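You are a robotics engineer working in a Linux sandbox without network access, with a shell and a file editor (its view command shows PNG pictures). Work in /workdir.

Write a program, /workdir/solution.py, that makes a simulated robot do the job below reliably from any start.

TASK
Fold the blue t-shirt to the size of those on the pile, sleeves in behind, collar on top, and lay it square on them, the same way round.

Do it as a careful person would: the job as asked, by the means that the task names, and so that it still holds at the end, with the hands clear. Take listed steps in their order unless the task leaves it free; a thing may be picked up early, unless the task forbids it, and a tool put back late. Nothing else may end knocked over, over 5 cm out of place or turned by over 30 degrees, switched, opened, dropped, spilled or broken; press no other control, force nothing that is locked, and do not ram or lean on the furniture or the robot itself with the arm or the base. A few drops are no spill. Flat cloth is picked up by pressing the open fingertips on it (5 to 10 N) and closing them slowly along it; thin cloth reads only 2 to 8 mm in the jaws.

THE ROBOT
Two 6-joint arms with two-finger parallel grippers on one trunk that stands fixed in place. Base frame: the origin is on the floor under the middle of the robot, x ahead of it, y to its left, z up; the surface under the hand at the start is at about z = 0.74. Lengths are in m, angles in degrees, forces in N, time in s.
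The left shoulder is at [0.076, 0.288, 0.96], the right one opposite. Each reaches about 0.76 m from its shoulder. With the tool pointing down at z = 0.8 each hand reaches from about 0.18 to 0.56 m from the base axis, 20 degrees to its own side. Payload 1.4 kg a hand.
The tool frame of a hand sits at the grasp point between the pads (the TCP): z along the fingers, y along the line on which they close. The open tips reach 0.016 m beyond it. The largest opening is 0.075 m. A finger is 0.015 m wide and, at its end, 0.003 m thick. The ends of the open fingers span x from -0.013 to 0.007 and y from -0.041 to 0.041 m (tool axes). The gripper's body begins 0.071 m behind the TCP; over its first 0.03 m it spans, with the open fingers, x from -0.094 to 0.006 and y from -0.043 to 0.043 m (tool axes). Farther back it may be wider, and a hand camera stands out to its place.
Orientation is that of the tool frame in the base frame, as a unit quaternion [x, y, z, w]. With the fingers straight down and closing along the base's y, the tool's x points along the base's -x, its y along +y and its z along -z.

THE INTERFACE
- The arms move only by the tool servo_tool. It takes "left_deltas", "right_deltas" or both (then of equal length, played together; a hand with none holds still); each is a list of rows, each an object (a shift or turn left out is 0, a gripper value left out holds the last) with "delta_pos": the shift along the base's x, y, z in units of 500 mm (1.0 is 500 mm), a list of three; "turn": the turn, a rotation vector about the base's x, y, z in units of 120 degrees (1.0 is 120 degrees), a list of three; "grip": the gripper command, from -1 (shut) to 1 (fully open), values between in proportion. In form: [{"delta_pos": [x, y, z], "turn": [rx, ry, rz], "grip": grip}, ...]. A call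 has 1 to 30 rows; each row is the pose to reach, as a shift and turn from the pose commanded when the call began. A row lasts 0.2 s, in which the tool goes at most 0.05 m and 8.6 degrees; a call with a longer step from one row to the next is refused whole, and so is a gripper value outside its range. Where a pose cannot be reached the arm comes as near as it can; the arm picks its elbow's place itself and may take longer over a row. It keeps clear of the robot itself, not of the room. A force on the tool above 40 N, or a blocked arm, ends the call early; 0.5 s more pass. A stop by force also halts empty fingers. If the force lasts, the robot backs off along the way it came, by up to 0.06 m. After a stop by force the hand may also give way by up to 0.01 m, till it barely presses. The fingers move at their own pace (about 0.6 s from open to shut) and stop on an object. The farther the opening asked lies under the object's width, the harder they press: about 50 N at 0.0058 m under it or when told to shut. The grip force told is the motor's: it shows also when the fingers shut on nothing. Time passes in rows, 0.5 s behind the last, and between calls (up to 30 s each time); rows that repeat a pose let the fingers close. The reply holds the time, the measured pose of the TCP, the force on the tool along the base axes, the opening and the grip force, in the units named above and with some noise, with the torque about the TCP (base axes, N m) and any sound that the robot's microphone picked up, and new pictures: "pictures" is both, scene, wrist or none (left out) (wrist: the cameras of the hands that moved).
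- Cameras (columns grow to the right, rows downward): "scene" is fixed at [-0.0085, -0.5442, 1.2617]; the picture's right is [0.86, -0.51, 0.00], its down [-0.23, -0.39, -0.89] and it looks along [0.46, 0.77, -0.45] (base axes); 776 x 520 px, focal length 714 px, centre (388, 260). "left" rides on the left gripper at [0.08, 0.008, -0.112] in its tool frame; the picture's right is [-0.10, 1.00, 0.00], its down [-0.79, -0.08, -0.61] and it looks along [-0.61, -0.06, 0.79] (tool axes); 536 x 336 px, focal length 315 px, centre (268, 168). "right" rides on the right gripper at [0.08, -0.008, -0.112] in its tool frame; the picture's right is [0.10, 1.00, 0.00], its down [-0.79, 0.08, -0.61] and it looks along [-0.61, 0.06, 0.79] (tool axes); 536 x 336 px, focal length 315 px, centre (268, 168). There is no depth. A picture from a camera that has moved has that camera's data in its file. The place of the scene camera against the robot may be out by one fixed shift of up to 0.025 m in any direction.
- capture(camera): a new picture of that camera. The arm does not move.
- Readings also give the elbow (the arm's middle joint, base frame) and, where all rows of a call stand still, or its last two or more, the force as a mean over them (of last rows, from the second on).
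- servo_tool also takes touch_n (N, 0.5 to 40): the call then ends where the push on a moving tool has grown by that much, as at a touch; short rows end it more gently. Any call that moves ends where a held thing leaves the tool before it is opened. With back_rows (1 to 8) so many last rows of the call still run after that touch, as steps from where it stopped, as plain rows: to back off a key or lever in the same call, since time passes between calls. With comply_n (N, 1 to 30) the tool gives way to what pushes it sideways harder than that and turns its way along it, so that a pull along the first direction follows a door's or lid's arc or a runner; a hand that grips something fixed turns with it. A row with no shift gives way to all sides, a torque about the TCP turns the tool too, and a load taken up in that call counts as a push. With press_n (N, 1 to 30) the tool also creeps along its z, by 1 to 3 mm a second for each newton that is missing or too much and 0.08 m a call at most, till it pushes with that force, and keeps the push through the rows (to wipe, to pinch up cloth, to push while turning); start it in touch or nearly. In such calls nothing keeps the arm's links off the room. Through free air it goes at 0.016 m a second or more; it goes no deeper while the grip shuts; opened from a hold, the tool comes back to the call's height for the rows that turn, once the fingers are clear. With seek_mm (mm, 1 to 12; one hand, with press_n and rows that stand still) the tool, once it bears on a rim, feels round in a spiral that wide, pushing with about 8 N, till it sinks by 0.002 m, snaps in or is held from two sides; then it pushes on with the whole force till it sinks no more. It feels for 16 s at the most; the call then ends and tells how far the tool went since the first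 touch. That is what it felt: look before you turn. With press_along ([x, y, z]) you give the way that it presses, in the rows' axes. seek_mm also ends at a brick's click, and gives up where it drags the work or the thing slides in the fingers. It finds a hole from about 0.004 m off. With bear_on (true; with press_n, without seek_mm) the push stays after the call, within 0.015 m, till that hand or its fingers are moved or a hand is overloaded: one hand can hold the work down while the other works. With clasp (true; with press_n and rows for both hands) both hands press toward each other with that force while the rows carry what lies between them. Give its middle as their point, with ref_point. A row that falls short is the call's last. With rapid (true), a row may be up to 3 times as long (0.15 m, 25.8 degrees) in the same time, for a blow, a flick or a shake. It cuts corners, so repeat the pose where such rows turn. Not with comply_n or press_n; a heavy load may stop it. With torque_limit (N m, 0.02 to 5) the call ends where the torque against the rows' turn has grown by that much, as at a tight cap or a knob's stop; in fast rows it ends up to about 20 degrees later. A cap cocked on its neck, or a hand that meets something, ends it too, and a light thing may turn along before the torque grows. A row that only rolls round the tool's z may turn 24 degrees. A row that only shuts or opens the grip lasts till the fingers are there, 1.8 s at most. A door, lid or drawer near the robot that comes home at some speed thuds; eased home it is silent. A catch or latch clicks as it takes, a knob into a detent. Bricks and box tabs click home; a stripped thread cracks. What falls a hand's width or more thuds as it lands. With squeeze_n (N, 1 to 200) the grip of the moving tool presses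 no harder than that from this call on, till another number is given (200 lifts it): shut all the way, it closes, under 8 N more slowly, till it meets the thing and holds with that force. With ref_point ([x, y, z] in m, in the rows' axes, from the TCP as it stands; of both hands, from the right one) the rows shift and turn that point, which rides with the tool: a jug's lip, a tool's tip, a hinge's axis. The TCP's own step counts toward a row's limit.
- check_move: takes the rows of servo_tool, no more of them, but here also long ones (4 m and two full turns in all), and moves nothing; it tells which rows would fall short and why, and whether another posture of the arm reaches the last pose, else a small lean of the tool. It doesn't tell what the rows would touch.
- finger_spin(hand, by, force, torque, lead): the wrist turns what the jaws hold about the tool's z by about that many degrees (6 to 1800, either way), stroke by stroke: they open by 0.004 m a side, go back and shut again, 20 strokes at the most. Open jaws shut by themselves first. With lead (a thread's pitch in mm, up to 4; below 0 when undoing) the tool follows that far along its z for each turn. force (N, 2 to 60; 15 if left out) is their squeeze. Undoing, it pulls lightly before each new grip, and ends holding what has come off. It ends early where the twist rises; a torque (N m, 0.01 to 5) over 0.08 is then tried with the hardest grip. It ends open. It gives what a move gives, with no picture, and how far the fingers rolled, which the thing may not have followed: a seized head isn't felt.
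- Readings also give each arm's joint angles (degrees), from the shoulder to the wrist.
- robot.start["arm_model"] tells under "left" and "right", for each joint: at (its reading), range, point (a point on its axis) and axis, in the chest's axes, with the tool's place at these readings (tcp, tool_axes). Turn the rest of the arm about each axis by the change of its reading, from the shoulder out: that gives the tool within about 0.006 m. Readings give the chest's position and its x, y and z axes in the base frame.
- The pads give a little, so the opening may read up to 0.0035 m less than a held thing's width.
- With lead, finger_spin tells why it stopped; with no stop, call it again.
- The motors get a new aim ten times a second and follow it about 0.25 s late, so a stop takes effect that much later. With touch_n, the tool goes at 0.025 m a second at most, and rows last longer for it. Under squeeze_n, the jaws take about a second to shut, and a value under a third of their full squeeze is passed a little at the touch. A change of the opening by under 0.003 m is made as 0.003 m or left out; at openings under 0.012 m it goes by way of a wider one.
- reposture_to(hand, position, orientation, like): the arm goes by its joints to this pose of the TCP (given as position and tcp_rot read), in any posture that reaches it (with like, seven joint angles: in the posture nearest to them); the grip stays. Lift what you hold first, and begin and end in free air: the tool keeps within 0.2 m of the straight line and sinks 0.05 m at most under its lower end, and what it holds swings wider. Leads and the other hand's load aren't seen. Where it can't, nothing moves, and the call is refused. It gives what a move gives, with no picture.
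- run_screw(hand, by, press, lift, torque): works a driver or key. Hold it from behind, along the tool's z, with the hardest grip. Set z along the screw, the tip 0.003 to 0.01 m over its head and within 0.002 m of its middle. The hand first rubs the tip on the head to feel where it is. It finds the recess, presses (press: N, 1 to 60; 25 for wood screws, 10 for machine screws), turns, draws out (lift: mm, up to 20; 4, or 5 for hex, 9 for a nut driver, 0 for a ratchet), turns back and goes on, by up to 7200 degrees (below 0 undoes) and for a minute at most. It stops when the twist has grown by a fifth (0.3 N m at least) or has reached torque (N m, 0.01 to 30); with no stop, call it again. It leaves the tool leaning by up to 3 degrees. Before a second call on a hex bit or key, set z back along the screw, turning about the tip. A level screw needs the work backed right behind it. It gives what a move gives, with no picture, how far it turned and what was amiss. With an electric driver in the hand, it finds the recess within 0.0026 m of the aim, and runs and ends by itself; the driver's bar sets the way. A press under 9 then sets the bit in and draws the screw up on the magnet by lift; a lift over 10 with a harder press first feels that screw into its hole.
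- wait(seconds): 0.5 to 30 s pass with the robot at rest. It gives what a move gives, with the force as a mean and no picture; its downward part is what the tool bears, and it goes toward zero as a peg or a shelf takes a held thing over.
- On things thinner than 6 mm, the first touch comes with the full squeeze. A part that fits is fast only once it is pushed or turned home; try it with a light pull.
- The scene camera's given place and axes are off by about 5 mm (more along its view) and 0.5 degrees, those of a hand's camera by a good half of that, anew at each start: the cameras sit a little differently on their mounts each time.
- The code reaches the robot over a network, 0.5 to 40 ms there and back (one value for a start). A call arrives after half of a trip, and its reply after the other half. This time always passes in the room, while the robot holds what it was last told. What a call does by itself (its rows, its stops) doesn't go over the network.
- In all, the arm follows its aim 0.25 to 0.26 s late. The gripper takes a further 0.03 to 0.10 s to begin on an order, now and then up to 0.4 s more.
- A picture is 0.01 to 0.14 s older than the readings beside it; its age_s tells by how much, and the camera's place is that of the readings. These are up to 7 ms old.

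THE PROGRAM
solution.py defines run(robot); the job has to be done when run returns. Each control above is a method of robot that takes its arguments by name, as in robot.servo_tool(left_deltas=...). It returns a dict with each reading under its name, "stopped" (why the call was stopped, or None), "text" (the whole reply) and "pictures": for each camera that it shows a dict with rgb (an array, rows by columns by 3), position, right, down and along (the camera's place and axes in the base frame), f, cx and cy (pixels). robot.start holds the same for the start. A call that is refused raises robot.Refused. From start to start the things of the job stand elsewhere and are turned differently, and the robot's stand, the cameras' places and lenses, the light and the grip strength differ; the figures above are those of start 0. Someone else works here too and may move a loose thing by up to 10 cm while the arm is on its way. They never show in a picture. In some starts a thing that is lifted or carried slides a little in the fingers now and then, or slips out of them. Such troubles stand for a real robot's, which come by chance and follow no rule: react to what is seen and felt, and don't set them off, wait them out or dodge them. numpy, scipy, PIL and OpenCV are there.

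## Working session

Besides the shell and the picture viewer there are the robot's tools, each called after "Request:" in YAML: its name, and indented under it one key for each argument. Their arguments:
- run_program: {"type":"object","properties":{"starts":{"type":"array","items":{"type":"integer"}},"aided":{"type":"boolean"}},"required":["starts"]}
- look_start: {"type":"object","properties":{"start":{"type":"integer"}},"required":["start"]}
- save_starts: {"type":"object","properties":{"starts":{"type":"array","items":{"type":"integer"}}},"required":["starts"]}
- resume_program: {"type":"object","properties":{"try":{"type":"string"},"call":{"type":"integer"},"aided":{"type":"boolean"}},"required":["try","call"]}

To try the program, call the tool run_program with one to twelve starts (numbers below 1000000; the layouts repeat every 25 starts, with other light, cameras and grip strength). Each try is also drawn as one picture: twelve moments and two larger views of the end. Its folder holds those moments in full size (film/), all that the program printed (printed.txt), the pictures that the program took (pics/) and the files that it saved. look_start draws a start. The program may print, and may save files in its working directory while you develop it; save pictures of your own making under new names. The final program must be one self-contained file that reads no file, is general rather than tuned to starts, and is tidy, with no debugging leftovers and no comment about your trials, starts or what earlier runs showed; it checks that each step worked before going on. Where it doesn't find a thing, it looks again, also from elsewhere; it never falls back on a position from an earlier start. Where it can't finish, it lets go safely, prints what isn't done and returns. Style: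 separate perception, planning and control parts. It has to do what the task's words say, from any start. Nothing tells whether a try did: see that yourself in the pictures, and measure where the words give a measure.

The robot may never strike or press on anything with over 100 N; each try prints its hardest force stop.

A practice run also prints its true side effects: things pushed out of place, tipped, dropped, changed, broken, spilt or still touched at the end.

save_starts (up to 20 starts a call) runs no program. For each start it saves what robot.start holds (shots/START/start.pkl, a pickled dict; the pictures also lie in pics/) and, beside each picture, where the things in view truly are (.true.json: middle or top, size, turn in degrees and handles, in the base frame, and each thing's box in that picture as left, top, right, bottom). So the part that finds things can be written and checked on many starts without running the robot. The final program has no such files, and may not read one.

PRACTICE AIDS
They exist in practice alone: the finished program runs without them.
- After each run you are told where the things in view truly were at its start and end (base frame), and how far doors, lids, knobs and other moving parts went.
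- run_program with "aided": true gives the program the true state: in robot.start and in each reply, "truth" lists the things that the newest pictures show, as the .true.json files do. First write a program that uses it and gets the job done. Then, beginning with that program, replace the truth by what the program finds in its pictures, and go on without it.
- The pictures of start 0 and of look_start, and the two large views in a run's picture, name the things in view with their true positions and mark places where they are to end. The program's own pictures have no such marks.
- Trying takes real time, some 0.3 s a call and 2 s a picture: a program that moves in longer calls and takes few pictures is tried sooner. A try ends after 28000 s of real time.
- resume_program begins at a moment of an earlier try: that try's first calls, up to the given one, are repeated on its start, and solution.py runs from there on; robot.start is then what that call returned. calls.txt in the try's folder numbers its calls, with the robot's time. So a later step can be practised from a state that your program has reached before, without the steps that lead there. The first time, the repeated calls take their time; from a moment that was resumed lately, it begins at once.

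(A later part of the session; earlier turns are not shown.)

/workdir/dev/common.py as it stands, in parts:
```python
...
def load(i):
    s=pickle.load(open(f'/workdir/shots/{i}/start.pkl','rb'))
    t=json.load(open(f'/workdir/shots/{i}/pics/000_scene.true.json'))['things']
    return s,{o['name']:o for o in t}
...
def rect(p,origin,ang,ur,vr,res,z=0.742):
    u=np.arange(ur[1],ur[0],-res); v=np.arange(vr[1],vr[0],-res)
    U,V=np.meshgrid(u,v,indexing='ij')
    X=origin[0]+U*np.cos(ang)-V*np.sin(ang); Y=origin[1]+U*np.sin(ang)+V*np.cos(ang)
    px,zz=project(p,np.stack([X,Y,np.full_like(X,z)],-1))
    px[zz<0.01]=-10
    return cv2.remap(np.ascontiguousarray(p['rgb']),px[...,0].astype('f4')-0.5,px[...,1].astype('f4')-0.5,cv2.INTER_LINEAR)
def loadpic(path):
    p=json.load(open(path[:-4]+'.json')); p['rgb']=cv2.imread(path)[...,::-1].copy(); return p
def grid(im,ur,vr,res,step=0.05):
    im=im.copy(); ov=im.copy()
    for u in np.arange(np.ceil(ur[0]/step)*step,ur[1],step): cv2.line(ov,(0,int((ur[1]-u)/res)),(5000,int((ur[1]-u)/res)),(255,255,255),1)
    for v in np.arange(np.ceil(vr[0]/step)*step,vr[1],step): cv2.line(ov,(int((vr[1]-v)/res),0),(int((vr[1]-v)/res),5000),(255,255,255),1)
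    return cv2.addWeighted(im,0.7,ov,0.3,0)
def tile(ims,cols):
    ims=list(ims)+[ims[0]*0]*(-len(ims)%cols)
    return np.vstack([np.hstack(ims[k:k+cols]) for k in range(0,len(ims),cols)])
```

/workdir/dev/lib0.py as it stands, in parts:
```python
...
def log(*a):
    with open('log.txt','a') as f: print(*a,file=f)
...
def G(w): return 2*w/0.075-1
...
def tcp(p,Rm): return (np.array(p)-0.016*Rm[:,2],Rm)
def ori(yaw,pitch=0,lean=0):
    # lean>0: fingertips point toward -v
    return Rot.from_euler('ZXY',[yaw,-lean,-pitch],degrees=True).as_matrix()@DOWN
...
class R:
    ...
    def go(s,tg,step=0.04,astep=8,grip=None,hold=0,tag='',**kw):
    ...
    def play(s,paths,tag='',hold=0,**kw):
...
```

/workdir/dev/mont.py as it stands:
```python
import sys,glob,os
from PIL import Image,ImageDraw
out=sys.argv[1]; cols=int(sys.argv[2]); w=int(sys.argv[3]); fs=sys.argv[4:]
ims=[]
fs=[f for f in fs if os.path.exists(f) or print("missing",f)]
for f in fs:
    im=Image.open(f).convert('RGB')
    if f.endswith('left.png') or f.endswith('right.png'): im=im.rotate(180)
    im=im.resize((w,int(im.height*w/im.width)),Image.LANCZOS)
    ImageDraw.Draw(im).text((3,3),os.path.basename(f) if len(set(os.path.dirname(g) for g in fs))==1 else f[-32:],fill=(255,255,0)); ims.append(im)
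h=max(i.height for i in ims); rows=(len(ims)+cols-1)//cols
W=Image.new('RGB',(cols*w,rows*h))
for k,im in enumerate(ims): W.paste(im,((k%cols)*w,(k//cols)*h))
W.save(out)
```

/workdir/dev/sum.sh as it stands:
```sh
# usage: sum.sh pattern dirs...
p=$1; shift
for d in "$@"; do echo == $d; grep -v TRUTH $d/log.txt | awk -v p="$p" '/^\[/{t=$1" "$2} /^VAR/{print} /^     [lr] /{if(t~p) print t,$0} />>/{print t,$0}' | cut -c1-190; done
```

View /workdir/v/a.png

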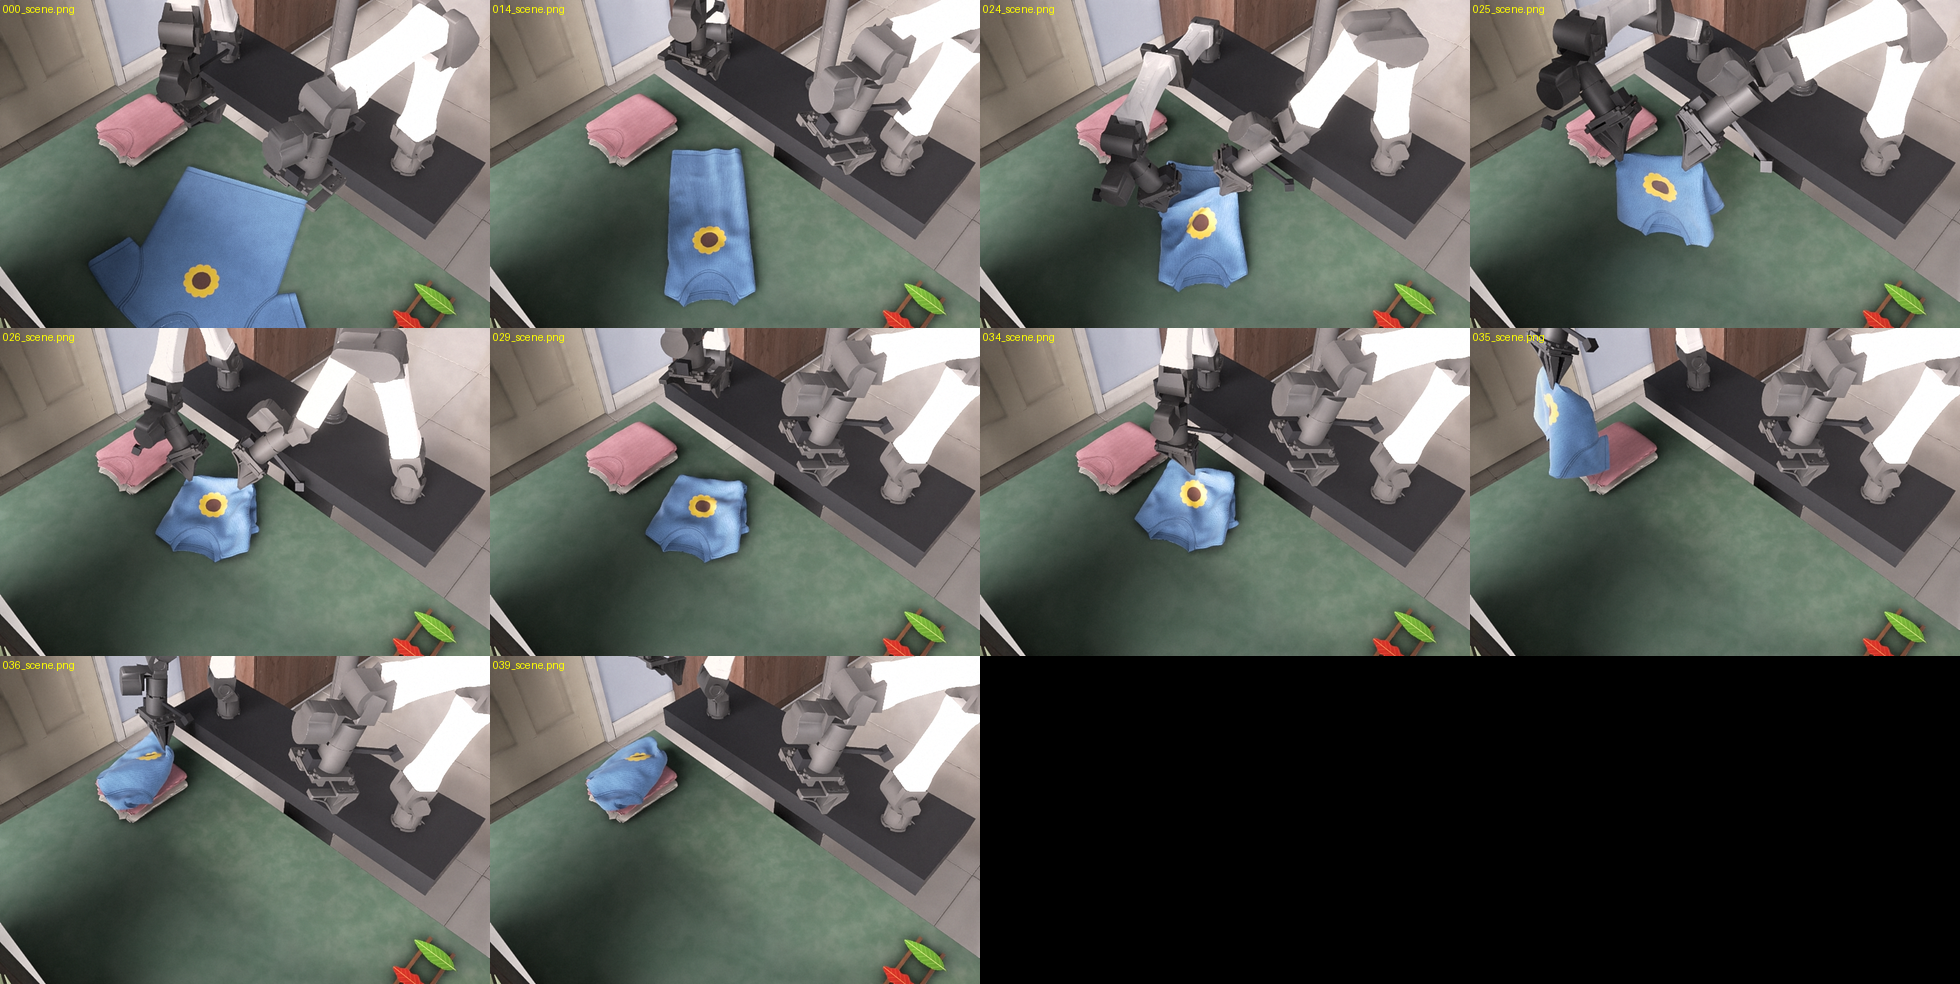

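```bash
cd /workdir; for s in 128 153 3 203 228; do ls runs/010_start$s/pics/*scene.png | tail -7 | sed -n '1p;2p;3p;5p;7p'; done > /tmp/l; python3 dev/mont.py v/a.png 5 400 $(cat /tmp/l)
```

```text
(no output)
```

View /workdir/v/a.png

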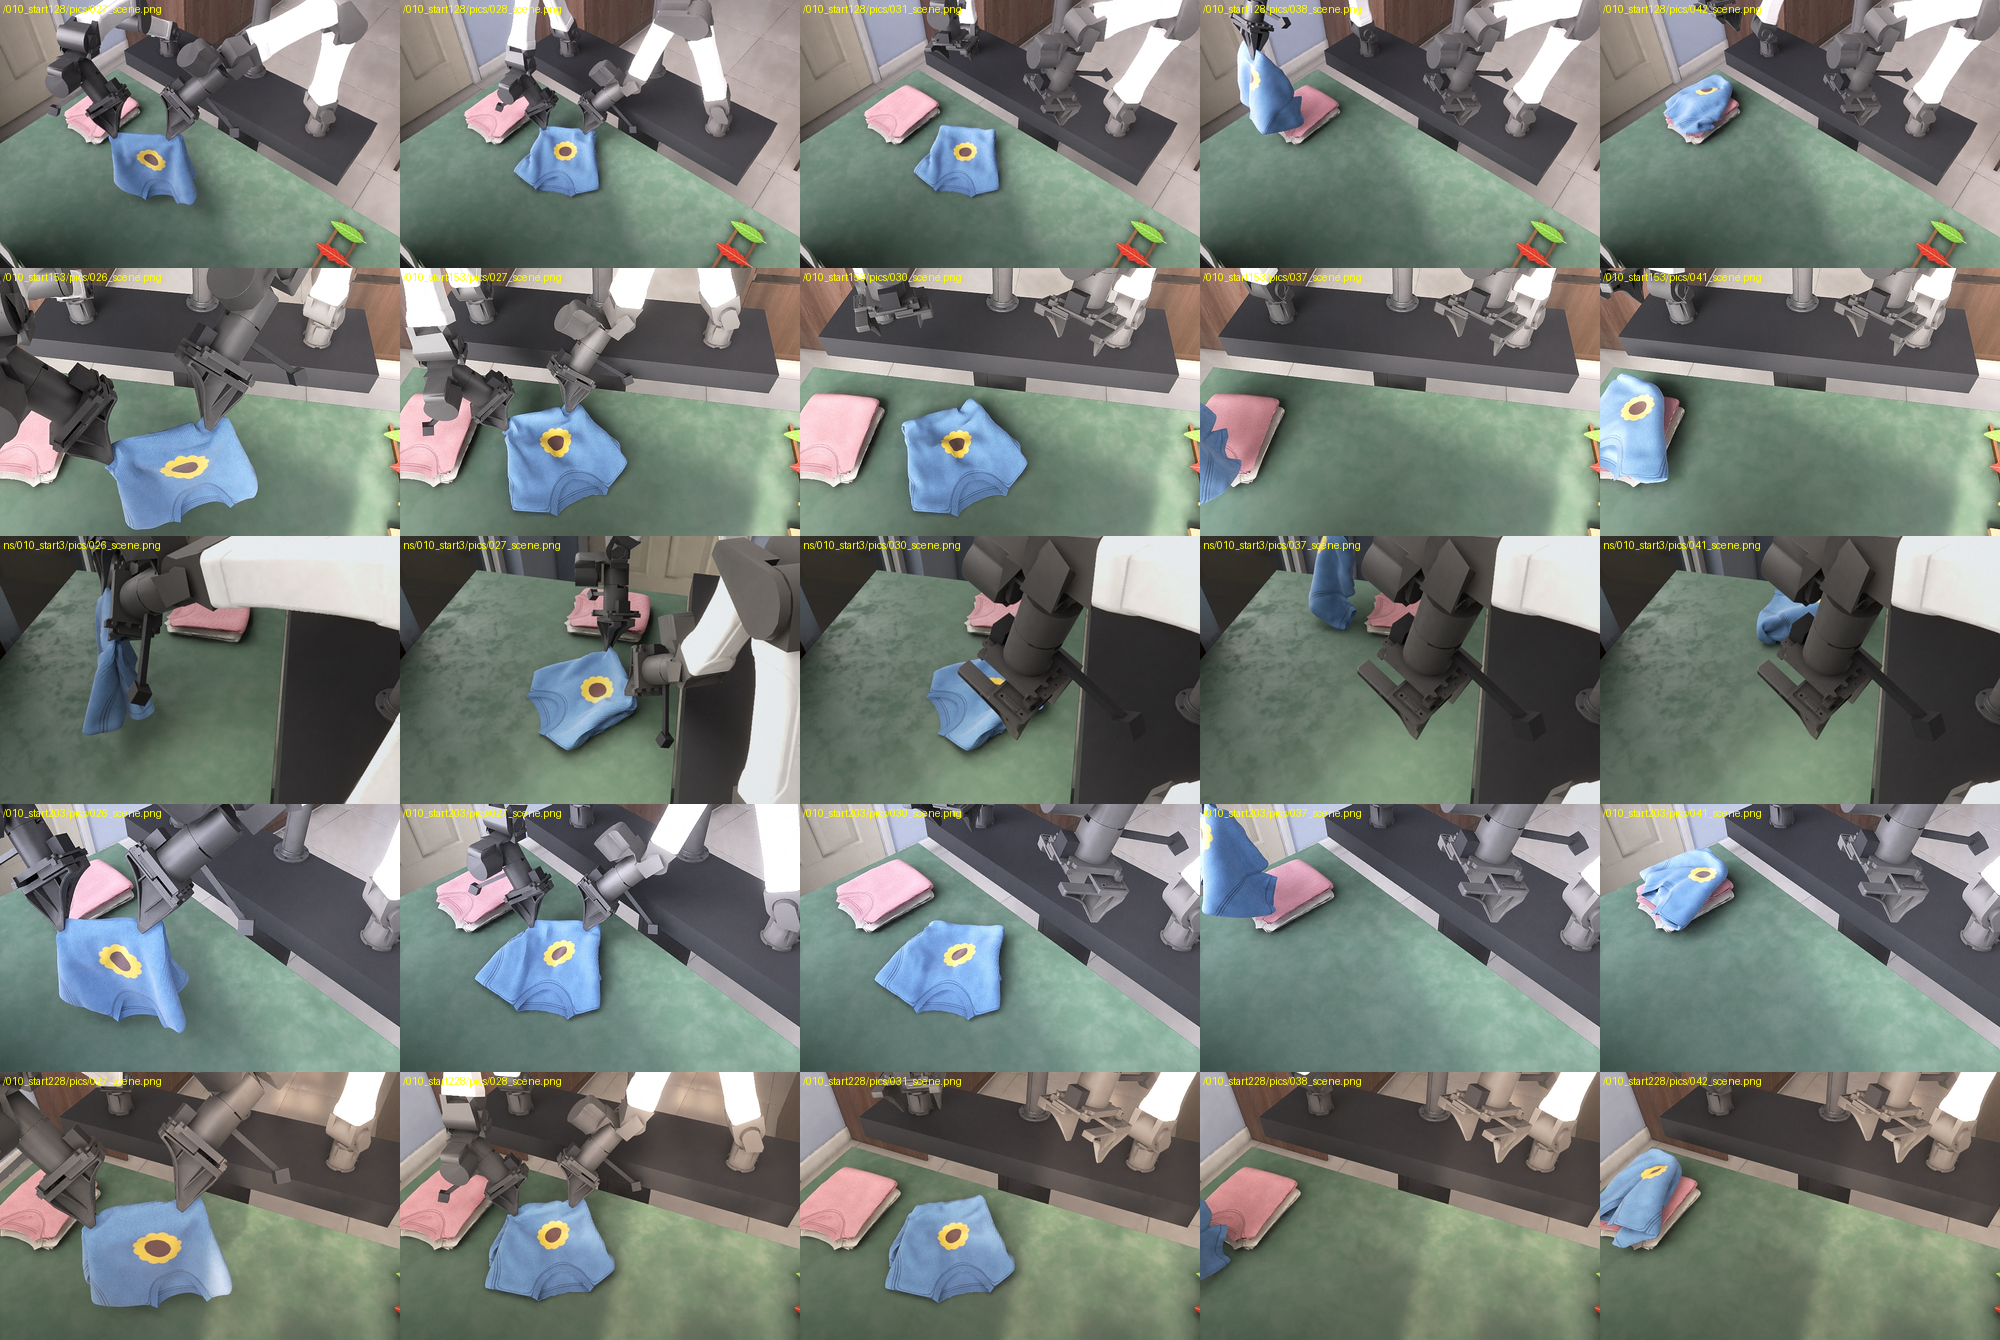

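View /workdir/runs/010_start153/film.png

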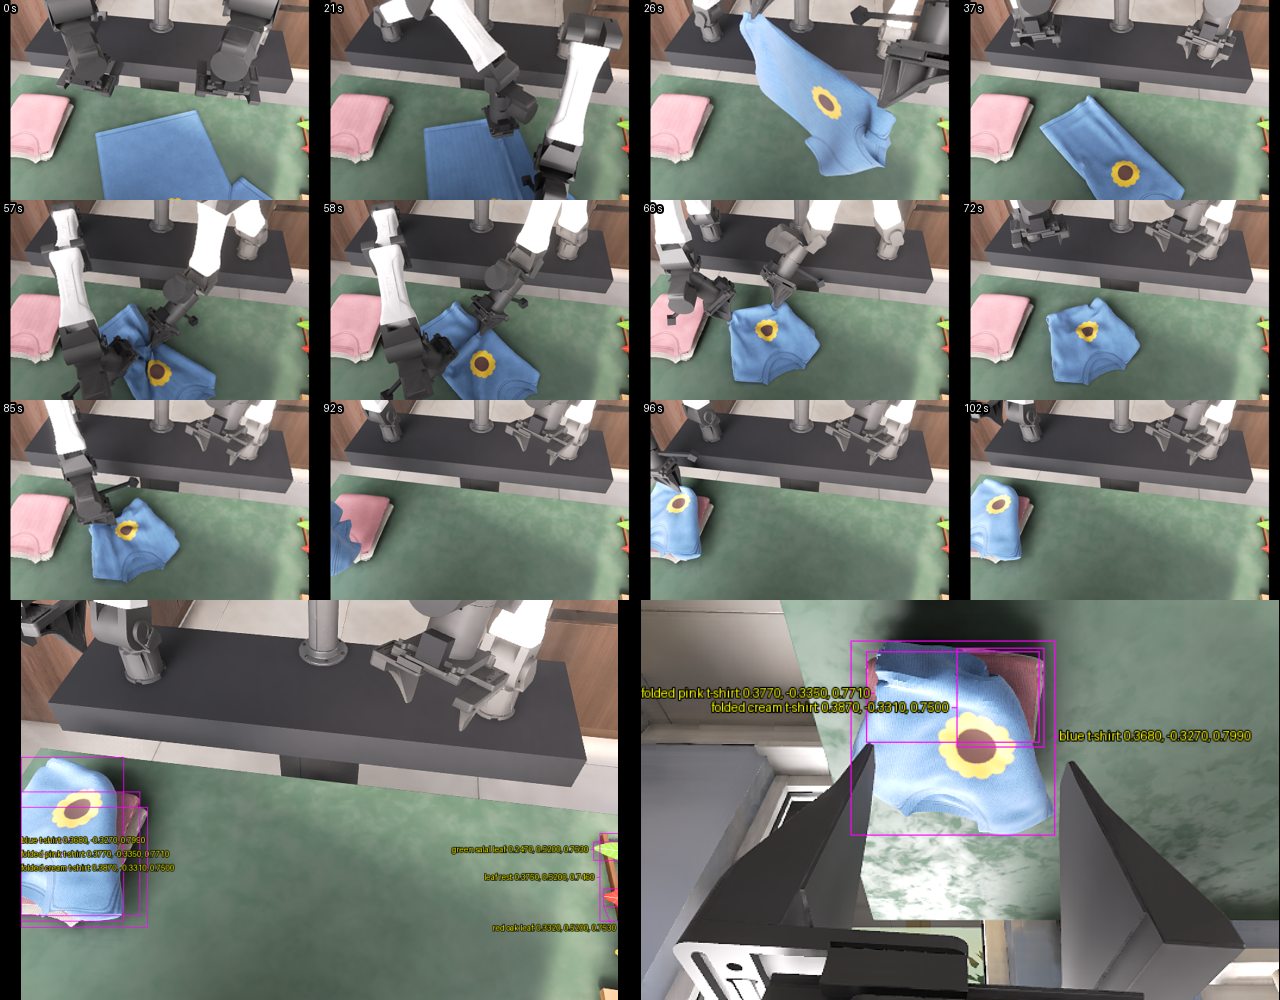

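```bash
cd /workdir; cat > dev/r4.py <<'E'
from common import *
import glob
ims=[];im2=[]
for s in (53,128,153,203,228):
    fs=sorted(glob.glob(f'/workdir/runs/010_start{s}/pics/*_scene.png'))
    ur,vr=(-0.08,0.30),(-0.18,0.18)
    a=np.radians(32)
    ims.append(grid(rect(loadpic(fs[-5]),(0.51-0.215*np.cos(a),0.03-0.215*np.sin(a)),a,ur,vr,0.001,0.755),ur,vr,0.001))
    ur,vr=(-0.26,0.26),(-0.18,0.18)
    a=np.radians(48)
    im2.append(grid(rect(loadpic(fs[1]),(0.365+0.088*np.sin(a),0.09-0.088*np.cos(a)),a,ur,vr,0.001,0.75),ur,vr,0.001))
cv2.imwrite('/workdir/v/a.png',np.vstack([tile(im2,5),tile(ims,5)])[...,::-1])
E
cd dev; python3 r4.py; cd ..; python3 - <<'E'
import re,numpy as np,ast
np.set_printoptions(suppress=True,precision=3,linewidth=200)
for s in (53,128,203,228):
    L=[l for l in open(f'runs/010_start{s}/log.txt') if 'TRUTH' in l]
    print(s)
    for l,(o,a) in zip(L[1:4],[((0.365+0.088*np.sin(np.radians(48)),0.09-0.088*np.cos(np.radians(48))),48),((0.51,0.03),32),((0.51-0.215*np.cos(np.radians(32)),0.03-0.215*np.sin(np.radians(32))),32)]):
        x=np.array([float(t) for t in re.findall(r'-?\d+\.\d+',l)][:15]).reshape(5,3); a=np.radians(a)
        d=x-[*o,0.74]; print('  ',np.c_[d[:,0]*np.cos(a)+d[:,1]*np.sin(a),-d[:,0]*np.sin(a)+d[:,1]*np.cos(a),d[:,2]].round(3).tolist())
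E
```

```text
53
   [[-0.208, 0.031, 0.002], [-0.221, -0.031, 0.001], [0.108, 0.036, 0.001], [0.129, -0.037, 0.005], [0.207, 0.002, 0.002]]
   [[-0.02, 0.083, 0.096], [-0.034, -0.061, 0.039], [-0.037, 0.017, 0.098], [-0.025, 0.028, 0.089], [0.009, 0.026, 0.051]]
   [[0.116, 0.083, 0.003], [0.134, -0.079, 0.01], [0.11, 0.007, 0.006], [0.125, 0.018, 0.005], [0.175, 0.0, 0.002]]
128
   [[-0.211, 0.022, 0.001], [-0.214, -0.042, 0.001], [0.104, 0.032, 0.001], [0.133, -0.04, 0.005], [0.207, 0.004, 0.002]]
   [[-0.024, 0.075, 0.073], [-0.032, -0.036, 0.046], [-0.026, -0.007, 0.067], [-0.013, 0.03, 0.079], [0.002, 0.043, 0.038]]
   [[0.126, 0.067, 0.011], [0.127, -0.064, 0.006], [0.133, -0.028, 0.002], [0.135, 0.014, 0.001], [0.189, 0.007, 0.002]]
203
   [[-0.214, 0.027, 0.002], [-0.221, -0.06, 0.002], [0.106, 0.039, 0.001], [0.121, -0.037, 0.005], [0.205, 0.002, 0.002]]
   [[-0.017, 0.082, 0.077], [-0.046, -0.077, 0.037], [-0.015, -0.043, 0.051], [-0.014, 0.015, 0.09], [0.005, 0.056, 0.04]]
   [[0.136, 0.083, 0.003], [0.141, -0.074, 0.002], [0.151, -0.057, 0.004], [0.131, 0.008, 0.007], [0.194, 0.04, 0.002]]
228
   [[-0.212, 0.023, 0.001], [-0.21, -0.05, 0.001], [0.107, 0.035, 0.001], [0.13, -0.029, 0.006], [0.205, 0.007, 0.002]]
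   [[-0.022, 0.063, 0.085], [-0.039, -0.117, 0.08], [-0.037, -0.032, 0.058], [-0.01, 0.037, 0.091], [0.005, 0.057, 0.049]]
   [[0.124, 0.066, 0.006], [0.092, -0.122, 0.002], [0.133, -0.045, 0.001], [0.131, 0.029, 0.001], [0.187, 0.022, 0.002]]
```

View /workdir/v/a.png

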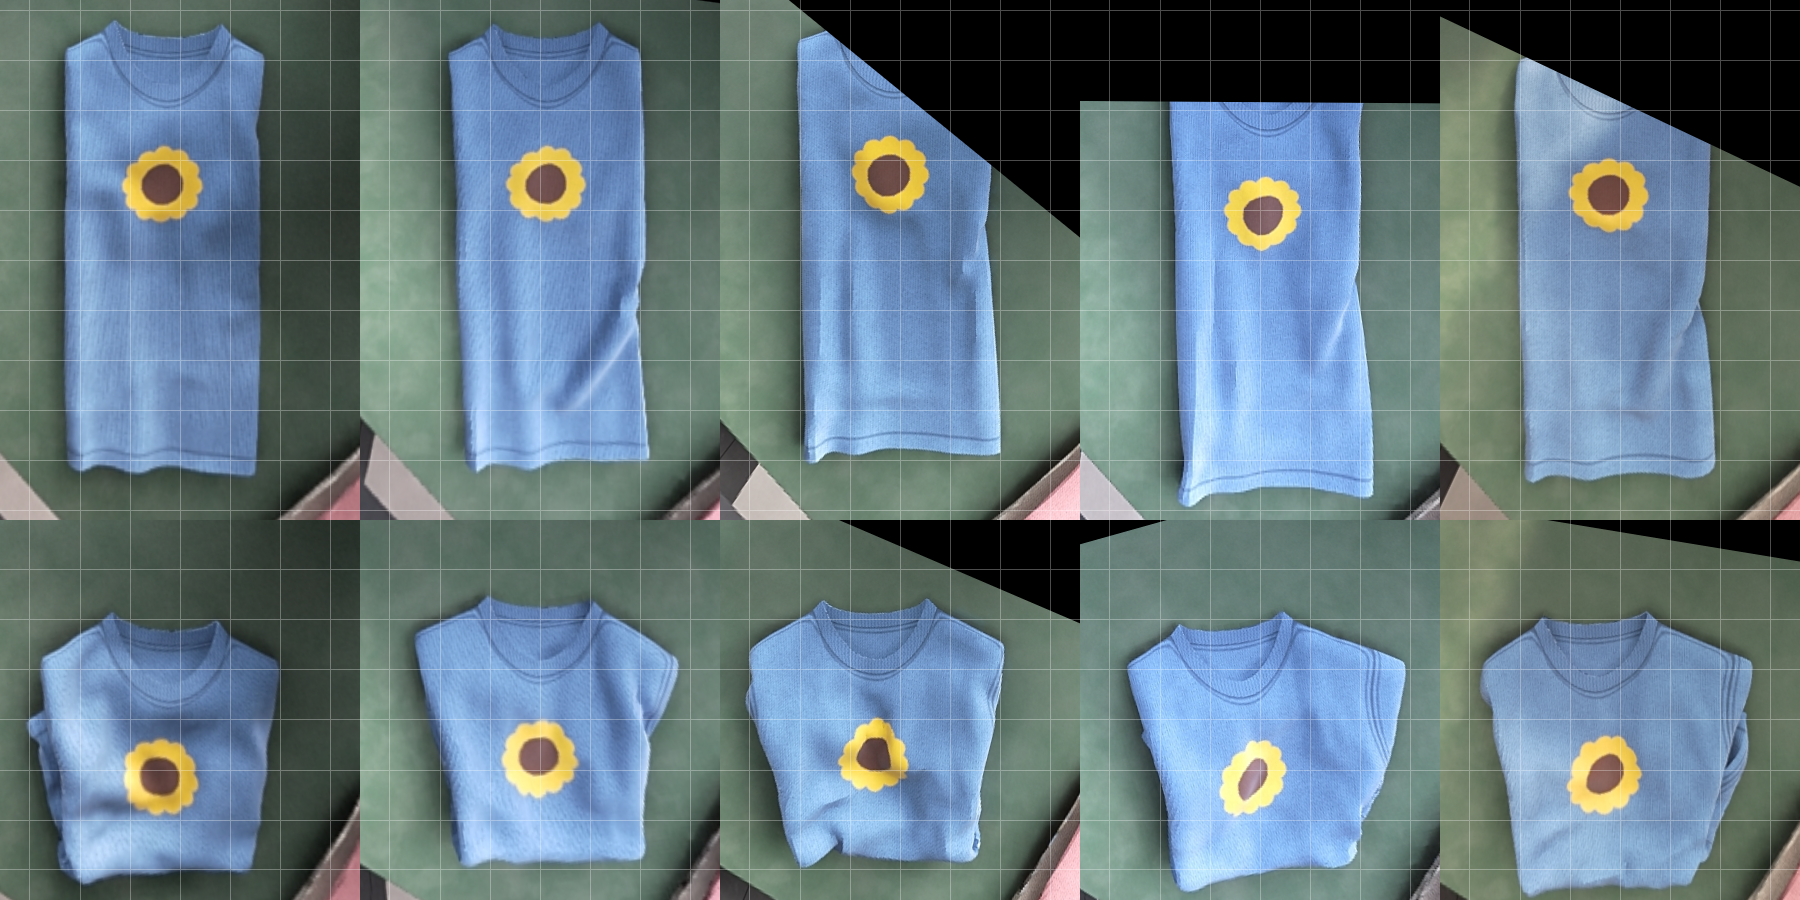

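```bash
cd /workdir; python3 - <<'E'
import pickle,numpy as np
s=pickle.load(open('shots/6/start.pkl','rb'))
for h in ('left','right'):
    m=s['arm_model'][h]
    for k,v in m.items(): print(h,k,np.round(v,3).tolist() if not isinstance(v,str) else v)
print([k for k in s.keys()])
E
head -20 runs/010_start53/calls.txt | cut -c1-200; ls runs/010_start53
```

```text
left at [16.59, 14.01, 0.0, 95.27, 70.64, 89.64, 16.45]
left range [[-148.0, 173.0], [-88.0, 118.0], [0.0, 0.0], [2.0, 175.0], [-88.0, 88.0], [2.0, 178.0], [-118.0, 118.0]]
left point [[0.06, 0.3, -0.041], [0.079, 0.294, 0.0], [0.079, 0.294, 0.0], [0.14, 0.276, 0.256], [0.381, 0.204, 0.232], [0.419, 0.193, 0.158], [0.381, 0.204, 0.123]]
left axis [[0.0, 0.0, -1.0], [0.286, 0.958, 0.0], [0.0, 0.0, 0.0], [0.286, 0.958, 0.0], [0.286, 0.958, 0.0], [0.958, -0.286, 0.001], [0.0, 0.006, 1.0]]
1 2.1 s servo_tool
2 4.3 s servo_tool
3 6.0 s servo_tool
4 7.5 s servo_tool
5 10.5 s servo_tool
6 12.0 s servo_tool
7 15.9 s servo_tool
8 20.9 s servo_tool
9 21.8 s servo_tool
10 23.5 s servo_tool
11 26.3 s servo_tool
12 29.6 s servo_tool
13 31.3 s servo_tool
14 33.2 s servo_tool
15 34.7 s servo_tool
16 36.0 s servo_tool
17 37.4 s servo_tool
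18 68.7 s servo_tool
19 70.1 s servo_tool
20 73.5 s servo_tool
calls.txt
film
film.png
log.txt
pics
printed.txt
solution.pyTraceback (most recent call last):
  File "<stdin>", line 5, in <module>
    return _wrapfunc(a, 'round', decimals=decimals, out=out)
    return _wrapit(obj, method, *args, **kwds)
    result = getattr(arr, method)(*args, **kwds)
numpy._core._exceptions._UFuncOutputCastingError: Cannot cast ufunc 'multiply' output from dtype('float64') to dtype('bool') with casting rule 'same_kind'
```

```bash
cd /workdir; cat > dev/e6.py <<'E'
def run(robot):
    r=R(robot); D=[]
    def rec(tag):
        D.append(dict(tag=tag,cmd={h:r.cmd[h] for h in HS},last={k:v for k,v in r.last.items() if k!='arm_model'}))
        pickle.dump(D,open('cal.pkl','wb'))
    rec('start')
    def both(x,y,h,yaw,pitch,lean):
        return {'left':tcp((x,y,0.74+h),ori(-yaw,pitch,-lean)),'right':tcp((x,-y,0.74+h),ori(yaw,pitch,lean))}
    views=[(0.25,0.12,0.27,0,10,0),(0.35,0.12,0.27,0,10,0),(0.35,0.2,0.33,0,25,0),(0.48,0.12,0.27,0,25,0),(0.48,0.12,0.12,0,25,0),(0.3,0.15,0.12,0,0,0),(0.3,0.2,0.27,60,10,0),(0.42,0.2,0.27,80,10,0)]
    for w in views:
        r.play({h:[(*x,1)] for h,x in both(*w).items()},hold=1,pictures='both',tag='view'); rec('view')
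    for x,y,yaw,pitch,lean in [(0.3,0.15,90,0,0),(0.5,0.15,90,0,0),(0.5,0.12,0,15,0),(0.62,0.12,0,42,0),(0.4,0.1,0,30,0),(0.27,0.12,0,0,0)]:
        r.go(both(x,y,0.06,yaw,pitch,lean),grip=G(0.04),tag='above')
        r.go(both(x,y,0.02,yaw,pitch,lean),hold=3,tag='free'); rec('free')
        r.go(both(x,y,-0.01,yaw,pitch,lean),step=0.015,hold=3,tag='p1'); rec('p1')
        r.go(both(x,y,-0.025,yaw,pitch,lean),step=0.015,hold=3,tag='p2'); rec('p2')
        r.go(both(x,y,0.06,yaw,pitch,lean),tag='up')
E
cat dev/lib0.py dev/e6.py > solution.py
```

```text
(no output)
```

Request:
run_program:
  starts: [6,31,56,81,106,131]
  aided: true

```text
start 6: the program ran to its end; ended at 58 s after 38 calls; force stops 1, the hardest at 40 N; side effects: none; picture: runs/011_start6/film.png
truly, at the start (base frame, m): blue t-shirt middle [0.478, 0.039, 0.742], its own corners (two of the hem, then the upper outer ends) [[0.271, 0.236, 0.742], [0.226, -0.094, 0.742], [0.558, -0.226, 0.743], [0.626, 0.274, 0.743]], the middle of its top edge [0.679, 0.012, 0.742], 100% lying open; red oak leaf middle [0.332, 0.47, 0.753], turned -90.0 degrees; leaf rest middle [0.374, 0.47, 0.746], turned -90.0 degrees; yellow beech leaf middle [0.417, 0.47, 0.753], turned -90.0 degrees; green salal leaf middle [0.247, 0.47, 0.753], turned -90.0 degrees; press lid middle [0.502, 0.47, 0.758], turned -90.0 degrees; folded pink t-shirt middle [0.377, -0.385, 0.771], turned -89.0 degrees; folded cream t-shirt middle [0.387, -0.38, 0.75], turned -91.0 degrees
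truly, at the end (base frame, m): blue t-shirt middle [0.503, 0.037, 0.743], its own corners (two of the hem, then the upper outer ends) [[0.314, 0.235, 0.742], [0.26, -0.094, 0.742], [0.575, -0.225, 0.741], [0.648, 0.267, 0.742]], the middle of its top edge [0.696, 0.009, 0.742], 100% lying open; folded pink t-shirt middle [0.377, -0.385, 0.771], turned -89.0 degrees; folded cream t-shirt middle [0.387, -0.38, 0.75], turned -91.0 degrees; red oak leaf middle [0.332, 0.47, 0.753], turned -90.0 degrees; leaf rest middle [0.374, 0.47, 0.746], turned -90.0 degrees; press lid middle [0.502, 0.47, 0.758], turned -90.0 degrees

start 31: the program ran to its end; ended at 59 s after 38 calls; force stops 0; side effects: none; picture: runs/011_start31/film.png
truly, at the start (base frame, m): blue t-shirt middle [0.478, 0.039, 0.742], its own corners (two of the hem, then the upper outer ends) [[0.271, 0.236, 0.742], [0.226, -0.094, 0.742], [0.557, -0.226, 0.743], [0.626, 0.274, 0.743]], the middle of its top edge [0.679, 0.012, 0.742], 100% lying open; red oak leaf middle [0.332, 0.47, 0.753], turned -90.0 degrees; leaf rest middle [0.375, 0.47, 0.746], turned -90.0 degrees; yellow beech leaf middle [0.417, 0.47, 0.753], turned -90.0 degrees; folded pink t-shirt middle [0.377, -0.385, 0.771], turned -89.0 degrees; green salal leaf middle [0.247, 0.47, 0.753], turned -90.0 degrees; folded cream t-shirt middle [0.387, -0.381, 0.75], turned -91.0 degrees; press lid middle [0.502, 0.47, 0.758], turned -90.0 degrees
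truly, at the end (base frame, m): blue t-shirt middle [0.505, 0.037, 0.743], its own corners (two of the hem, then the upper outer ends) [[0.314, 0.234, 0.742], [0.262, -0.095, 0.742], [0.578, -0.225, 0.741], [0.648, 0.268, 0.741]], the middle of its top edge [0.698, 0.01, 0.742], 100% lying open; folded pink t-shirt middle [0.377, -0.385, 0.771], turned -89.0 degrees; folded cream t-shirt middle [0.387, -0.381, 0.75], turned -91.0 degrees; red oak leaf middle [0.332, 0.47, 0.753], turned -90.0 degrees; green salal leaf middle [0.247, 0.47, 0.753], turned -90.0 degrees; leaf rest middle [0.375, 0.47, 0.746], turned -90.0 degrees

start 56: the program ran to its end; ended at 60 s after 38 calls; force stops 0; side effects: none; picture: runs/011_start56/film.png
truly, at the start (base frame, m): blue t-shirt middle [0.478, 0.039, 0.742], its own corners (two of the hem, then the upper outer ends) [[0.271, 0.236, 0.742], [0.226, -0.094, 0.742], [0.557, -0.226, 0.743], [0.626, 0.274, 0.743]], the middle of its top edge [0.679, 0.012, 0.742], 100% lying open; folded pink t-shirt middle [0.377, -0.385, 0.771], turned -89.0 degrees; folded cream t-shirt middle [0.387, -0.381, 0.75], turned -91.0 degrees; red oak leaf middle [0.332, 0.47, 0.753], turned -90.0 degrees; yellow beech leaf middle [0.417, 0.47, 0.753], turned -90.0 degrees; leaf rest middle [0.375, 0.47, 0.746], turned -90.0 degrees; green salal leaf middle [0.247, 0.47, 0.753], turned -90.0 degrees; press lid middle [0.502, 0.47, 0.758], turned -90.0 degrees
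truly, at the end (base frame, m): blue t-shirt middle [0.503, 0.037, 0.743], its own corners (two of the hem, then the upper outer ends) [[0.313, 0.233, 0.742], [0.261, -0.095, 0.742], [0.576, -0.225, 0.742], [0.646, 0.268, 0.742]], the middle of its top edge [0.695, 0.01, 0.742], 100% lying open; folded pink t-shirt middle [0.377, -0.385, 0.771], turned -89.0 degrees; folded cream t-shirt middle [0.387, -0.381, 0.75], turned -91.0 degrees; red oak leaf middle [0.332, 0.47, 0.753], turned -90.0 degrees; green salal leaf middle [0.247, 0.47, 0.753], turned -90.0 degrees; leaf rest middle [0.375, 0.47, 0.746], turned -90.0 degrees

start 81: the program ran to its end; ended at 59 s after 38 calls; force stops 0; side effects: none; picture: runs/011_start81/film.png
truly, at the start (base frame, m): blue t-shirt middle [0.478, 0.039, 0.742], its own corners (two of the hem, then the upper outer ends) [[0.271, 0.236, 0.742], [0.226, -0.094, 0.742], [0.557, -0.226, 0.743], [0.626, 0.274, 0.743]], the middle of its top edge [0.679, 0.012, 0.742], 100% lying open; red oak leaf middle [0.332, 0.47, 0.753], turned -90.0 degrees; yellow beech leaf middle [0.417, 0.47, 0.753], turned -90.0 degrees; leaf rest middle [0.375, 0.47, 0.746], turned -90.0 degrees; green salal leaf middle [0.247, 0.47, 0.753], turned -90.0 degrees; press lid middle [0.502, 0.47, 0.758], turned -90.0 degrees; folded pink t-shirt middle [0.377, -0.385, 0.771], turned -89.0 degrees; folded cream t-shirt middle [0.387, -0.381, 0.75], turned -91.0 degrees
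truly, at the end (base frame, m): blue t-shirt middle [0.503, 0.036, 0.742], its own corners (two of the hem, then the upper outer ends) [[0.306, 0.233, 0.742], [0.26, -0.096, 0.742], [0.572, -0.227, 0.742], [0.646, 0.269, 0.742]], the middle of its top edge [0.696, 0.008, 0.742], 100% lying open; folded pink t-shirt middle [0.377, -0.385, 0.771], turned -89.0 degrees; folded cream t-shirt middle [0.387, -0.381, 0.75], turned -91.0 degrees; red oak leaf middle [0.332, 0.47, 0.753], turned -90.0 degrees; green salal leaf middle [0.247, 0.47, 0.753], turned -90.0 degrees; leaf rest middle [0.375, 0.47, 0.746], turned -90.0 degrees

start 106: the program ran to its end; ended at 59 s after 38 calls; force stops 1, the hardest at 40 N; side effects: none; picture: runs/011_start106/film.png
truly, at the start (base frame, m): blue t-shirt middle [0.478, 0.039, 0.742], its own corners (two of the hem, then the upper outer ends) [[0.271, 0.236, 0.742], [0.226, -0.094, 0.742], [0.557, -0.226, 0.743], [0.626, 0.274, 0.743]], the middle of its top edge [0.679, 0.012, 0.742], 100% lying open; folded pink t-shirt middle [0.377, -0.385, 0.771], turned -89.0 degrees; folded cream t-shirt middle [0.387, -0.381, 0.75], turned -91.0 degrees; red oak leaf middle [0.332, 0.47, 0.753], turned -90.0 degrees; leaf rest middle [0.375, 0.47, 0.746], turned -90.0 degrees; yellow beech leaf middle [0.417, 0.47, 0.753], turned -90.0 degrees; press lid middle [0.502, 0.47, 0.758], turned -90.0 degrees
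truly, at the end (base frame, m): blue t-shirt middle [0.504, 0.037, 0.743], its own corners (two of the hem, then the upper outer ends) [[0.314, 0.234, 0.742], [0.261, -0.094, 0.742], [0.576, -0.226, 0.741], [0.646, 0.269, 0.742]], the middle of its top edge [0.696, 0.01, 0.742], 100% lying open; folded pink t-shirt middle [0.377, -0.385, 0.771], turned -89.0 degrees; folded cream t-shirt middle [0.387, -0.381, 0.75], turned -91.0 degrees

start 131: the program ran to its end; ended at 60 s after 38 calls; force stops 0; side effects: none; picture: runs/011_start131/film.png
truly, at the start (base frame, m): blue t-shirt middle [0.478, 0.039, 0.742], its own corners (two of the hem, then the upper outer ends) [[0.271, 0.236, 0.742], [0.226, -0.094, 0.742], [0.558, -0.226, 0.743], [0.626, 0.274, 0.743]], the middle of its top edge [0.679, 0.012, 0.742], 100% lying open; folded pink t-shirt middle [0.377, -0.385, 0.771], turned -89.0 degrees; folded cream t-shirt middle [0.387, -0.38, 0.75], turned -91.0 degrees; red oak leaf middle [0.332, 0.47, 0.753], turned -90.0 degrees; leaf rest middle [0.374, 0.47, 0.746], turned -90.0 degrees; yellow beech leaf middle [0.417, 0.47, 0.753], turned -90.0 degrees
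truly, at the end (base frame, m): blue t-shirt middle [0.504, 0.037, 0.742], its own corners (two of the hem, then the upper outer ends) [[0.307, 0.232, 0.742], [0.263, -0.097, 0.742], [0.577, -0.225, 0.741], [0.645, 0.27, 0.742]], the middle of its top edge [0.697, 0.011, 0.742], 100% lying open; folded pink t-shirt middle [0.377, -0.385, 0.771], turned -89.0 degrees; folded cream t-shirt middle [0.387, -0.38, 0.75], turned -91.0 degrees
```

```bash
cd /workdir; sh dev/sum.sh 'free|p1|p2' runs/011_start6 | cut -c1-170; grep -B3 '>>' runs/011_start106/log.txt | cut -c1-220 | head -20; python3 dev/mont.py v/a.png 3 500 runs/011_start{6,31,56,81,106,131}/pics/000_scene.png
```

```text
== runs/011_start6
[free] t=15.9      l [0.301 0.148 0.779] err [ 1. -2.  3.] [-0.3 -0.2 -0. ] F [0.66, 0.34, 1.45] gap 0.04 0.0
[free] t=15.9      r [ 0.301 -0.149  0.778] err [1. 1. 2.] [0.6 0.1 0. ] F [0.7, -0.72, 1.63] gap 0.04 0.1
[p1] t=17.7      l [0.302 0.148 0.756] err [ 2. -2. 10.] [ 0.  -0.3  0.1] F [-1.62, 0.81, 8.8] gap 0.0399 0.1
[p1] t=17.7      r [ 0.301 -0.149  0.755] err [1. 1. 9.] [ 0.4 -0.1 -0.2] F [-1.95, -0.65, 8.24] gap 0.0399 0.0
[p2] t=19.2      l [0.302 0.148 0.755] err [ 2. -2. 24.] [ 0.8 -0.6  0.2] F [-4.08, 0.65, 20.56] gap 0.04 0.0
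[p2] t=19.2      r [ 0.302 -0.149  0.754] err [ 2.  1. 23.] [-0.3  0.  -0.3] F [-4.28, -0.92, 20.13] gap 0.0399 0.1
[free] t=23.4      l [0.502 0.15  0.781] err [2. 1. 5.] [ 0.7 -0.7  0.2] F [-0.46, -0.33, 1.18] gap 0.04 0.1
[free] t=23.4      r [ 0.501 -0.15   0.781] err [1. 0. 5.] [-0.1 -0.4 -0.2] F [-0.89, 0.19, 1.09] gap 0.04 0.1
[p1] t=25.1      l [0.502 0.15  0.757] err [ 2.  0. 11.] [ 0.6 -0.8  0.1] F [-2.98, 1.04, 4.25] gap 0.0399 0.2
[p1] t=25.1      r [ 0.502 -0.15   0.758] err [ 2.  0. 12.] [-0.2 -0.5 -0.2] F [-1.45, -0.06, 4.42] gap 0.0399 0.1
[p2] t=26.6      l [0.502 0.15  0.756] err [ 2. -0. 25.] [ 0.6 -0.8  0.2] F [-4.63, 1.4, 8.46] gap 0.0399 0.1
[p2] t=26.6      r [ 0.502 -0.15   0.756] err [ 2.  0. 25.] [-0.1 -0.6 -0.2] F [-3.58, -0.58, 8.62] gap 0.0398 0.2
[free] t=32.3      l [0.496 0.118 0.781] err [ 0. -2.  5.] [-0.5 -0.3 -0.4] F [0.72, -0.43, 1.13] gap 0.04 0.1
[free] t=32.3      r [ 0.497 -0.118  0.78 ] err [1. 2. 4.] [ 0.4 -0.2  0.4] F [0.27, 0.3, 1.04] gap 0.04 0.1
[p1] t=34.0      l [0.498 0.118 0.76 ] err [ 2. -2. 15.] [-0.5 -0.6 -0.4] F [-1.32, 0.18, 5.26] gap 0.04 0.0
[p1] t=34.0      r [ 0.497 -0.118  0.76 ] err [ 1.  2. 15.] [ 0.4 -0.3  0.4] F [-0.73, -0.3, 6.82] gap 0.0399 0.0
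[p2] t=35.6      l [0.5   0.116 0.759] err [ 4. -3. 29.] [-0.8 -1.1 -0.3] F [-3.36, 1.35, 10.9] gap 0.0399 0.1
[p2] t=35.6      r [ 0.501 -0.116  0.759] err [ 5.  4. 29.] [ 0.9 -1.2  0.5] F [-3.62, -1.43, 10.83] gap 0.0399 0.1
[free] t=39.5      l [0.609 0.118 0.777] err [ 0. -2.  5.] [-0.1  0.1 -0. ] F [0.55, -0.42, 1.04] gap 0.04 0.1
[free] t=39.5      r [ 0.61  -0.118  0.777] err [1. 2. 5.] [0.3 0.1 0.4] F [0.32, 0.4, 1.07] gap 0.04 0.1
[p1] t=41.3      l [0.619 0.114 0.764] err [10. -6. 23.] [-1.1 -2.4 -0. ] F [-5.13, 1.79, 5.0] gap 0.04 0.1
[p1] t=41.3      r [ 0.619 -0.114  0.763] err [10.  6. 21.] [ 1.2 -2.6  0.2] F [-3.17, -0.76, 4.02] gap 0.04 0.2
[p2] t=42.8      l [0.63  0.111 0.764] err [21. -9. 37.] [-1.8 -5.2  0.2] F [-2.84, 0.71, 6.83] gap 0.04 0.1
[p2] t=42.8      r [ 0.629 -0.112  0.762] err [20.  8. 35.] [ 1.6 -4.9 -0.1] F [-3.49, -0.66, 6.44] gap 0.04 0.1
[free] t=47.1      l [0.393 0.099 0.776] err [ 1. -1.  3.] [-0.3 -0.3 -0.3] F [-0.54, 0.89, 1.64] gap 0.04 0.2
[free] t=47.1      r [ 0.393 -0.099  0.776] err [1. 1. 2.] [ 0.4 -0.3 -0.1] F [0.6, -0.03, 1.43] gap 0.04 0.0
[p1] t=48.9      l [0.403 0.092 0.762] err [11. -8. 18.] [-1.6 -2.6 -0.1] F [-2.94, 1.82, 9.51] gap 0.04 0.0
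[p1] t=48.9      r [ 0.404 -0.091  0.761] err [12.  9. 17.] [ 2.2 -2.9 -0.1] F [-2.64, -1.97, 8.42] gap 0.0399 0.0
[p2] t=50.4      l [0.417 0.088 0.76 ] err [ 25. -12.  32.] [-2.1 -5.7  0.5] F [-4.34, 2.51, 14.63] gap 0.04 0.0
[p2] t=50.4      r [ 0.417 -0.083  0.759] err [25. 17. 30.] [ 3.9 -6.  -0.4] F [-3.76, -2.86, 12.66] gap 0.0399 0.1
[free] t=54.4      l [0.271 0.121 0.778] err [1. 1. 2.] [ 0.3 -0.1 -0. ] F [-1.39, 1.02, 0.73] gap 0.04 0.1
[free] t=54.4      r [ 0.272 -0.119  0.778] err [2. 1. 2.] [ 0.2 -0.3 -0.1] F [0.21, -0.22, 0.94] gap 0.04 0.1
[p1] t=55.6      l [0.272 0.12  0.757] err [ 2.  0. 11.] [ 0.2 -0.2 -0.1] F [0.7, 0.2, 1.1] gap 0.04 0.0
[p1] t=55.6      r [ 0.271 -0.119  0.758] err [ 1.  1. 12.] [ 0.2 -0.2 -0. ] F [1.8, -0.2, 0.8] gap 0.04 0.0
[p1] t=55.6      >> stops so far: 1, the hardest at 40 N
[p1] t=55.6      >> stopped in row 4 (right hand): the force on the tool passed its limit at 40 N (the readings are from after the stop); the commanded pose is now the me
[p2] t=57.2      l [0.271 0.119 0.755] err [ 1. -1. 24.] [ 0.1 -0.3 -0.1] F [-2.47, 4.56, 21.6] gap 0.0396 0.1
[p2] t=57.2      r [ 0.272 -0.119  0.756] err [ 2.  1. 25.] [ 0.2  0.3 -0. ] F [-2.0, -4.31, 21.24] gap 0.0396 0.1
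[p2] t=57.2      >> stops so far: 1, the hardest at 40 N
[up] t=58.3      >> stops so far: 1, the hardest at 40 N
[p1] t=56.6 wall=178 stopped=stopped in row 4 (right hand): the force on the tool passed its limit at 40 N (the readings are from after the stop); the commanded pose is now the measured one
     l [0.27  0.121 0.758] err [ 0.  1. 12.] [ 0.3 -0.1 -0.2] F [1.8, -1.0, -1.7] gap 0.0399 0.1
     r [ 0.271 -0.12   0.758] err [ 1.  0. 12.] [-0.1 -0.3  0.1] F [1.9, 1.2, -0.8] gap 0.0399 0.0
     >> stops so far: 1, the hardest at 40 N
     >> stopped in row 4 (right hand): the force on the tool passed its limit at 40 N (the readings are from after the stop); the commanded pose is now the measured one
[p2] t=58.2 wall=185 stopped=None
     l [0.272 0.119 0.755] err [ 2. -1. 24.] [-0.2 -0.1 -0.2] F [-3.08, 4.49, 19.8] gap 0.0396 0.1
     r [ 0.272 -0.12   0.755] err [ 2.  0. 24.] [0.8 0.7 0.3] F [-2.29, -4.31, 22.21] gap 0.0396 0.1
     >> stops so far: 1, the hardest at 40 N
[up] t=59.3 wall=189 stopped=None
     l [0.27  0.12  0.816] err [ 0.  0. -1.] [-0.2  0.  -0.2] F [1.1, 0.0, -1.5] gap 0.0399 0.2
     r [ 0.269 -0.122  0.813] err [-1. -2. -3.] [0.3 0.6 0. ] F [-1.0, -1.1, -2.2] gap 0.0399 0.1
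     >> stops so far: 1, the hardest at 40 N
```

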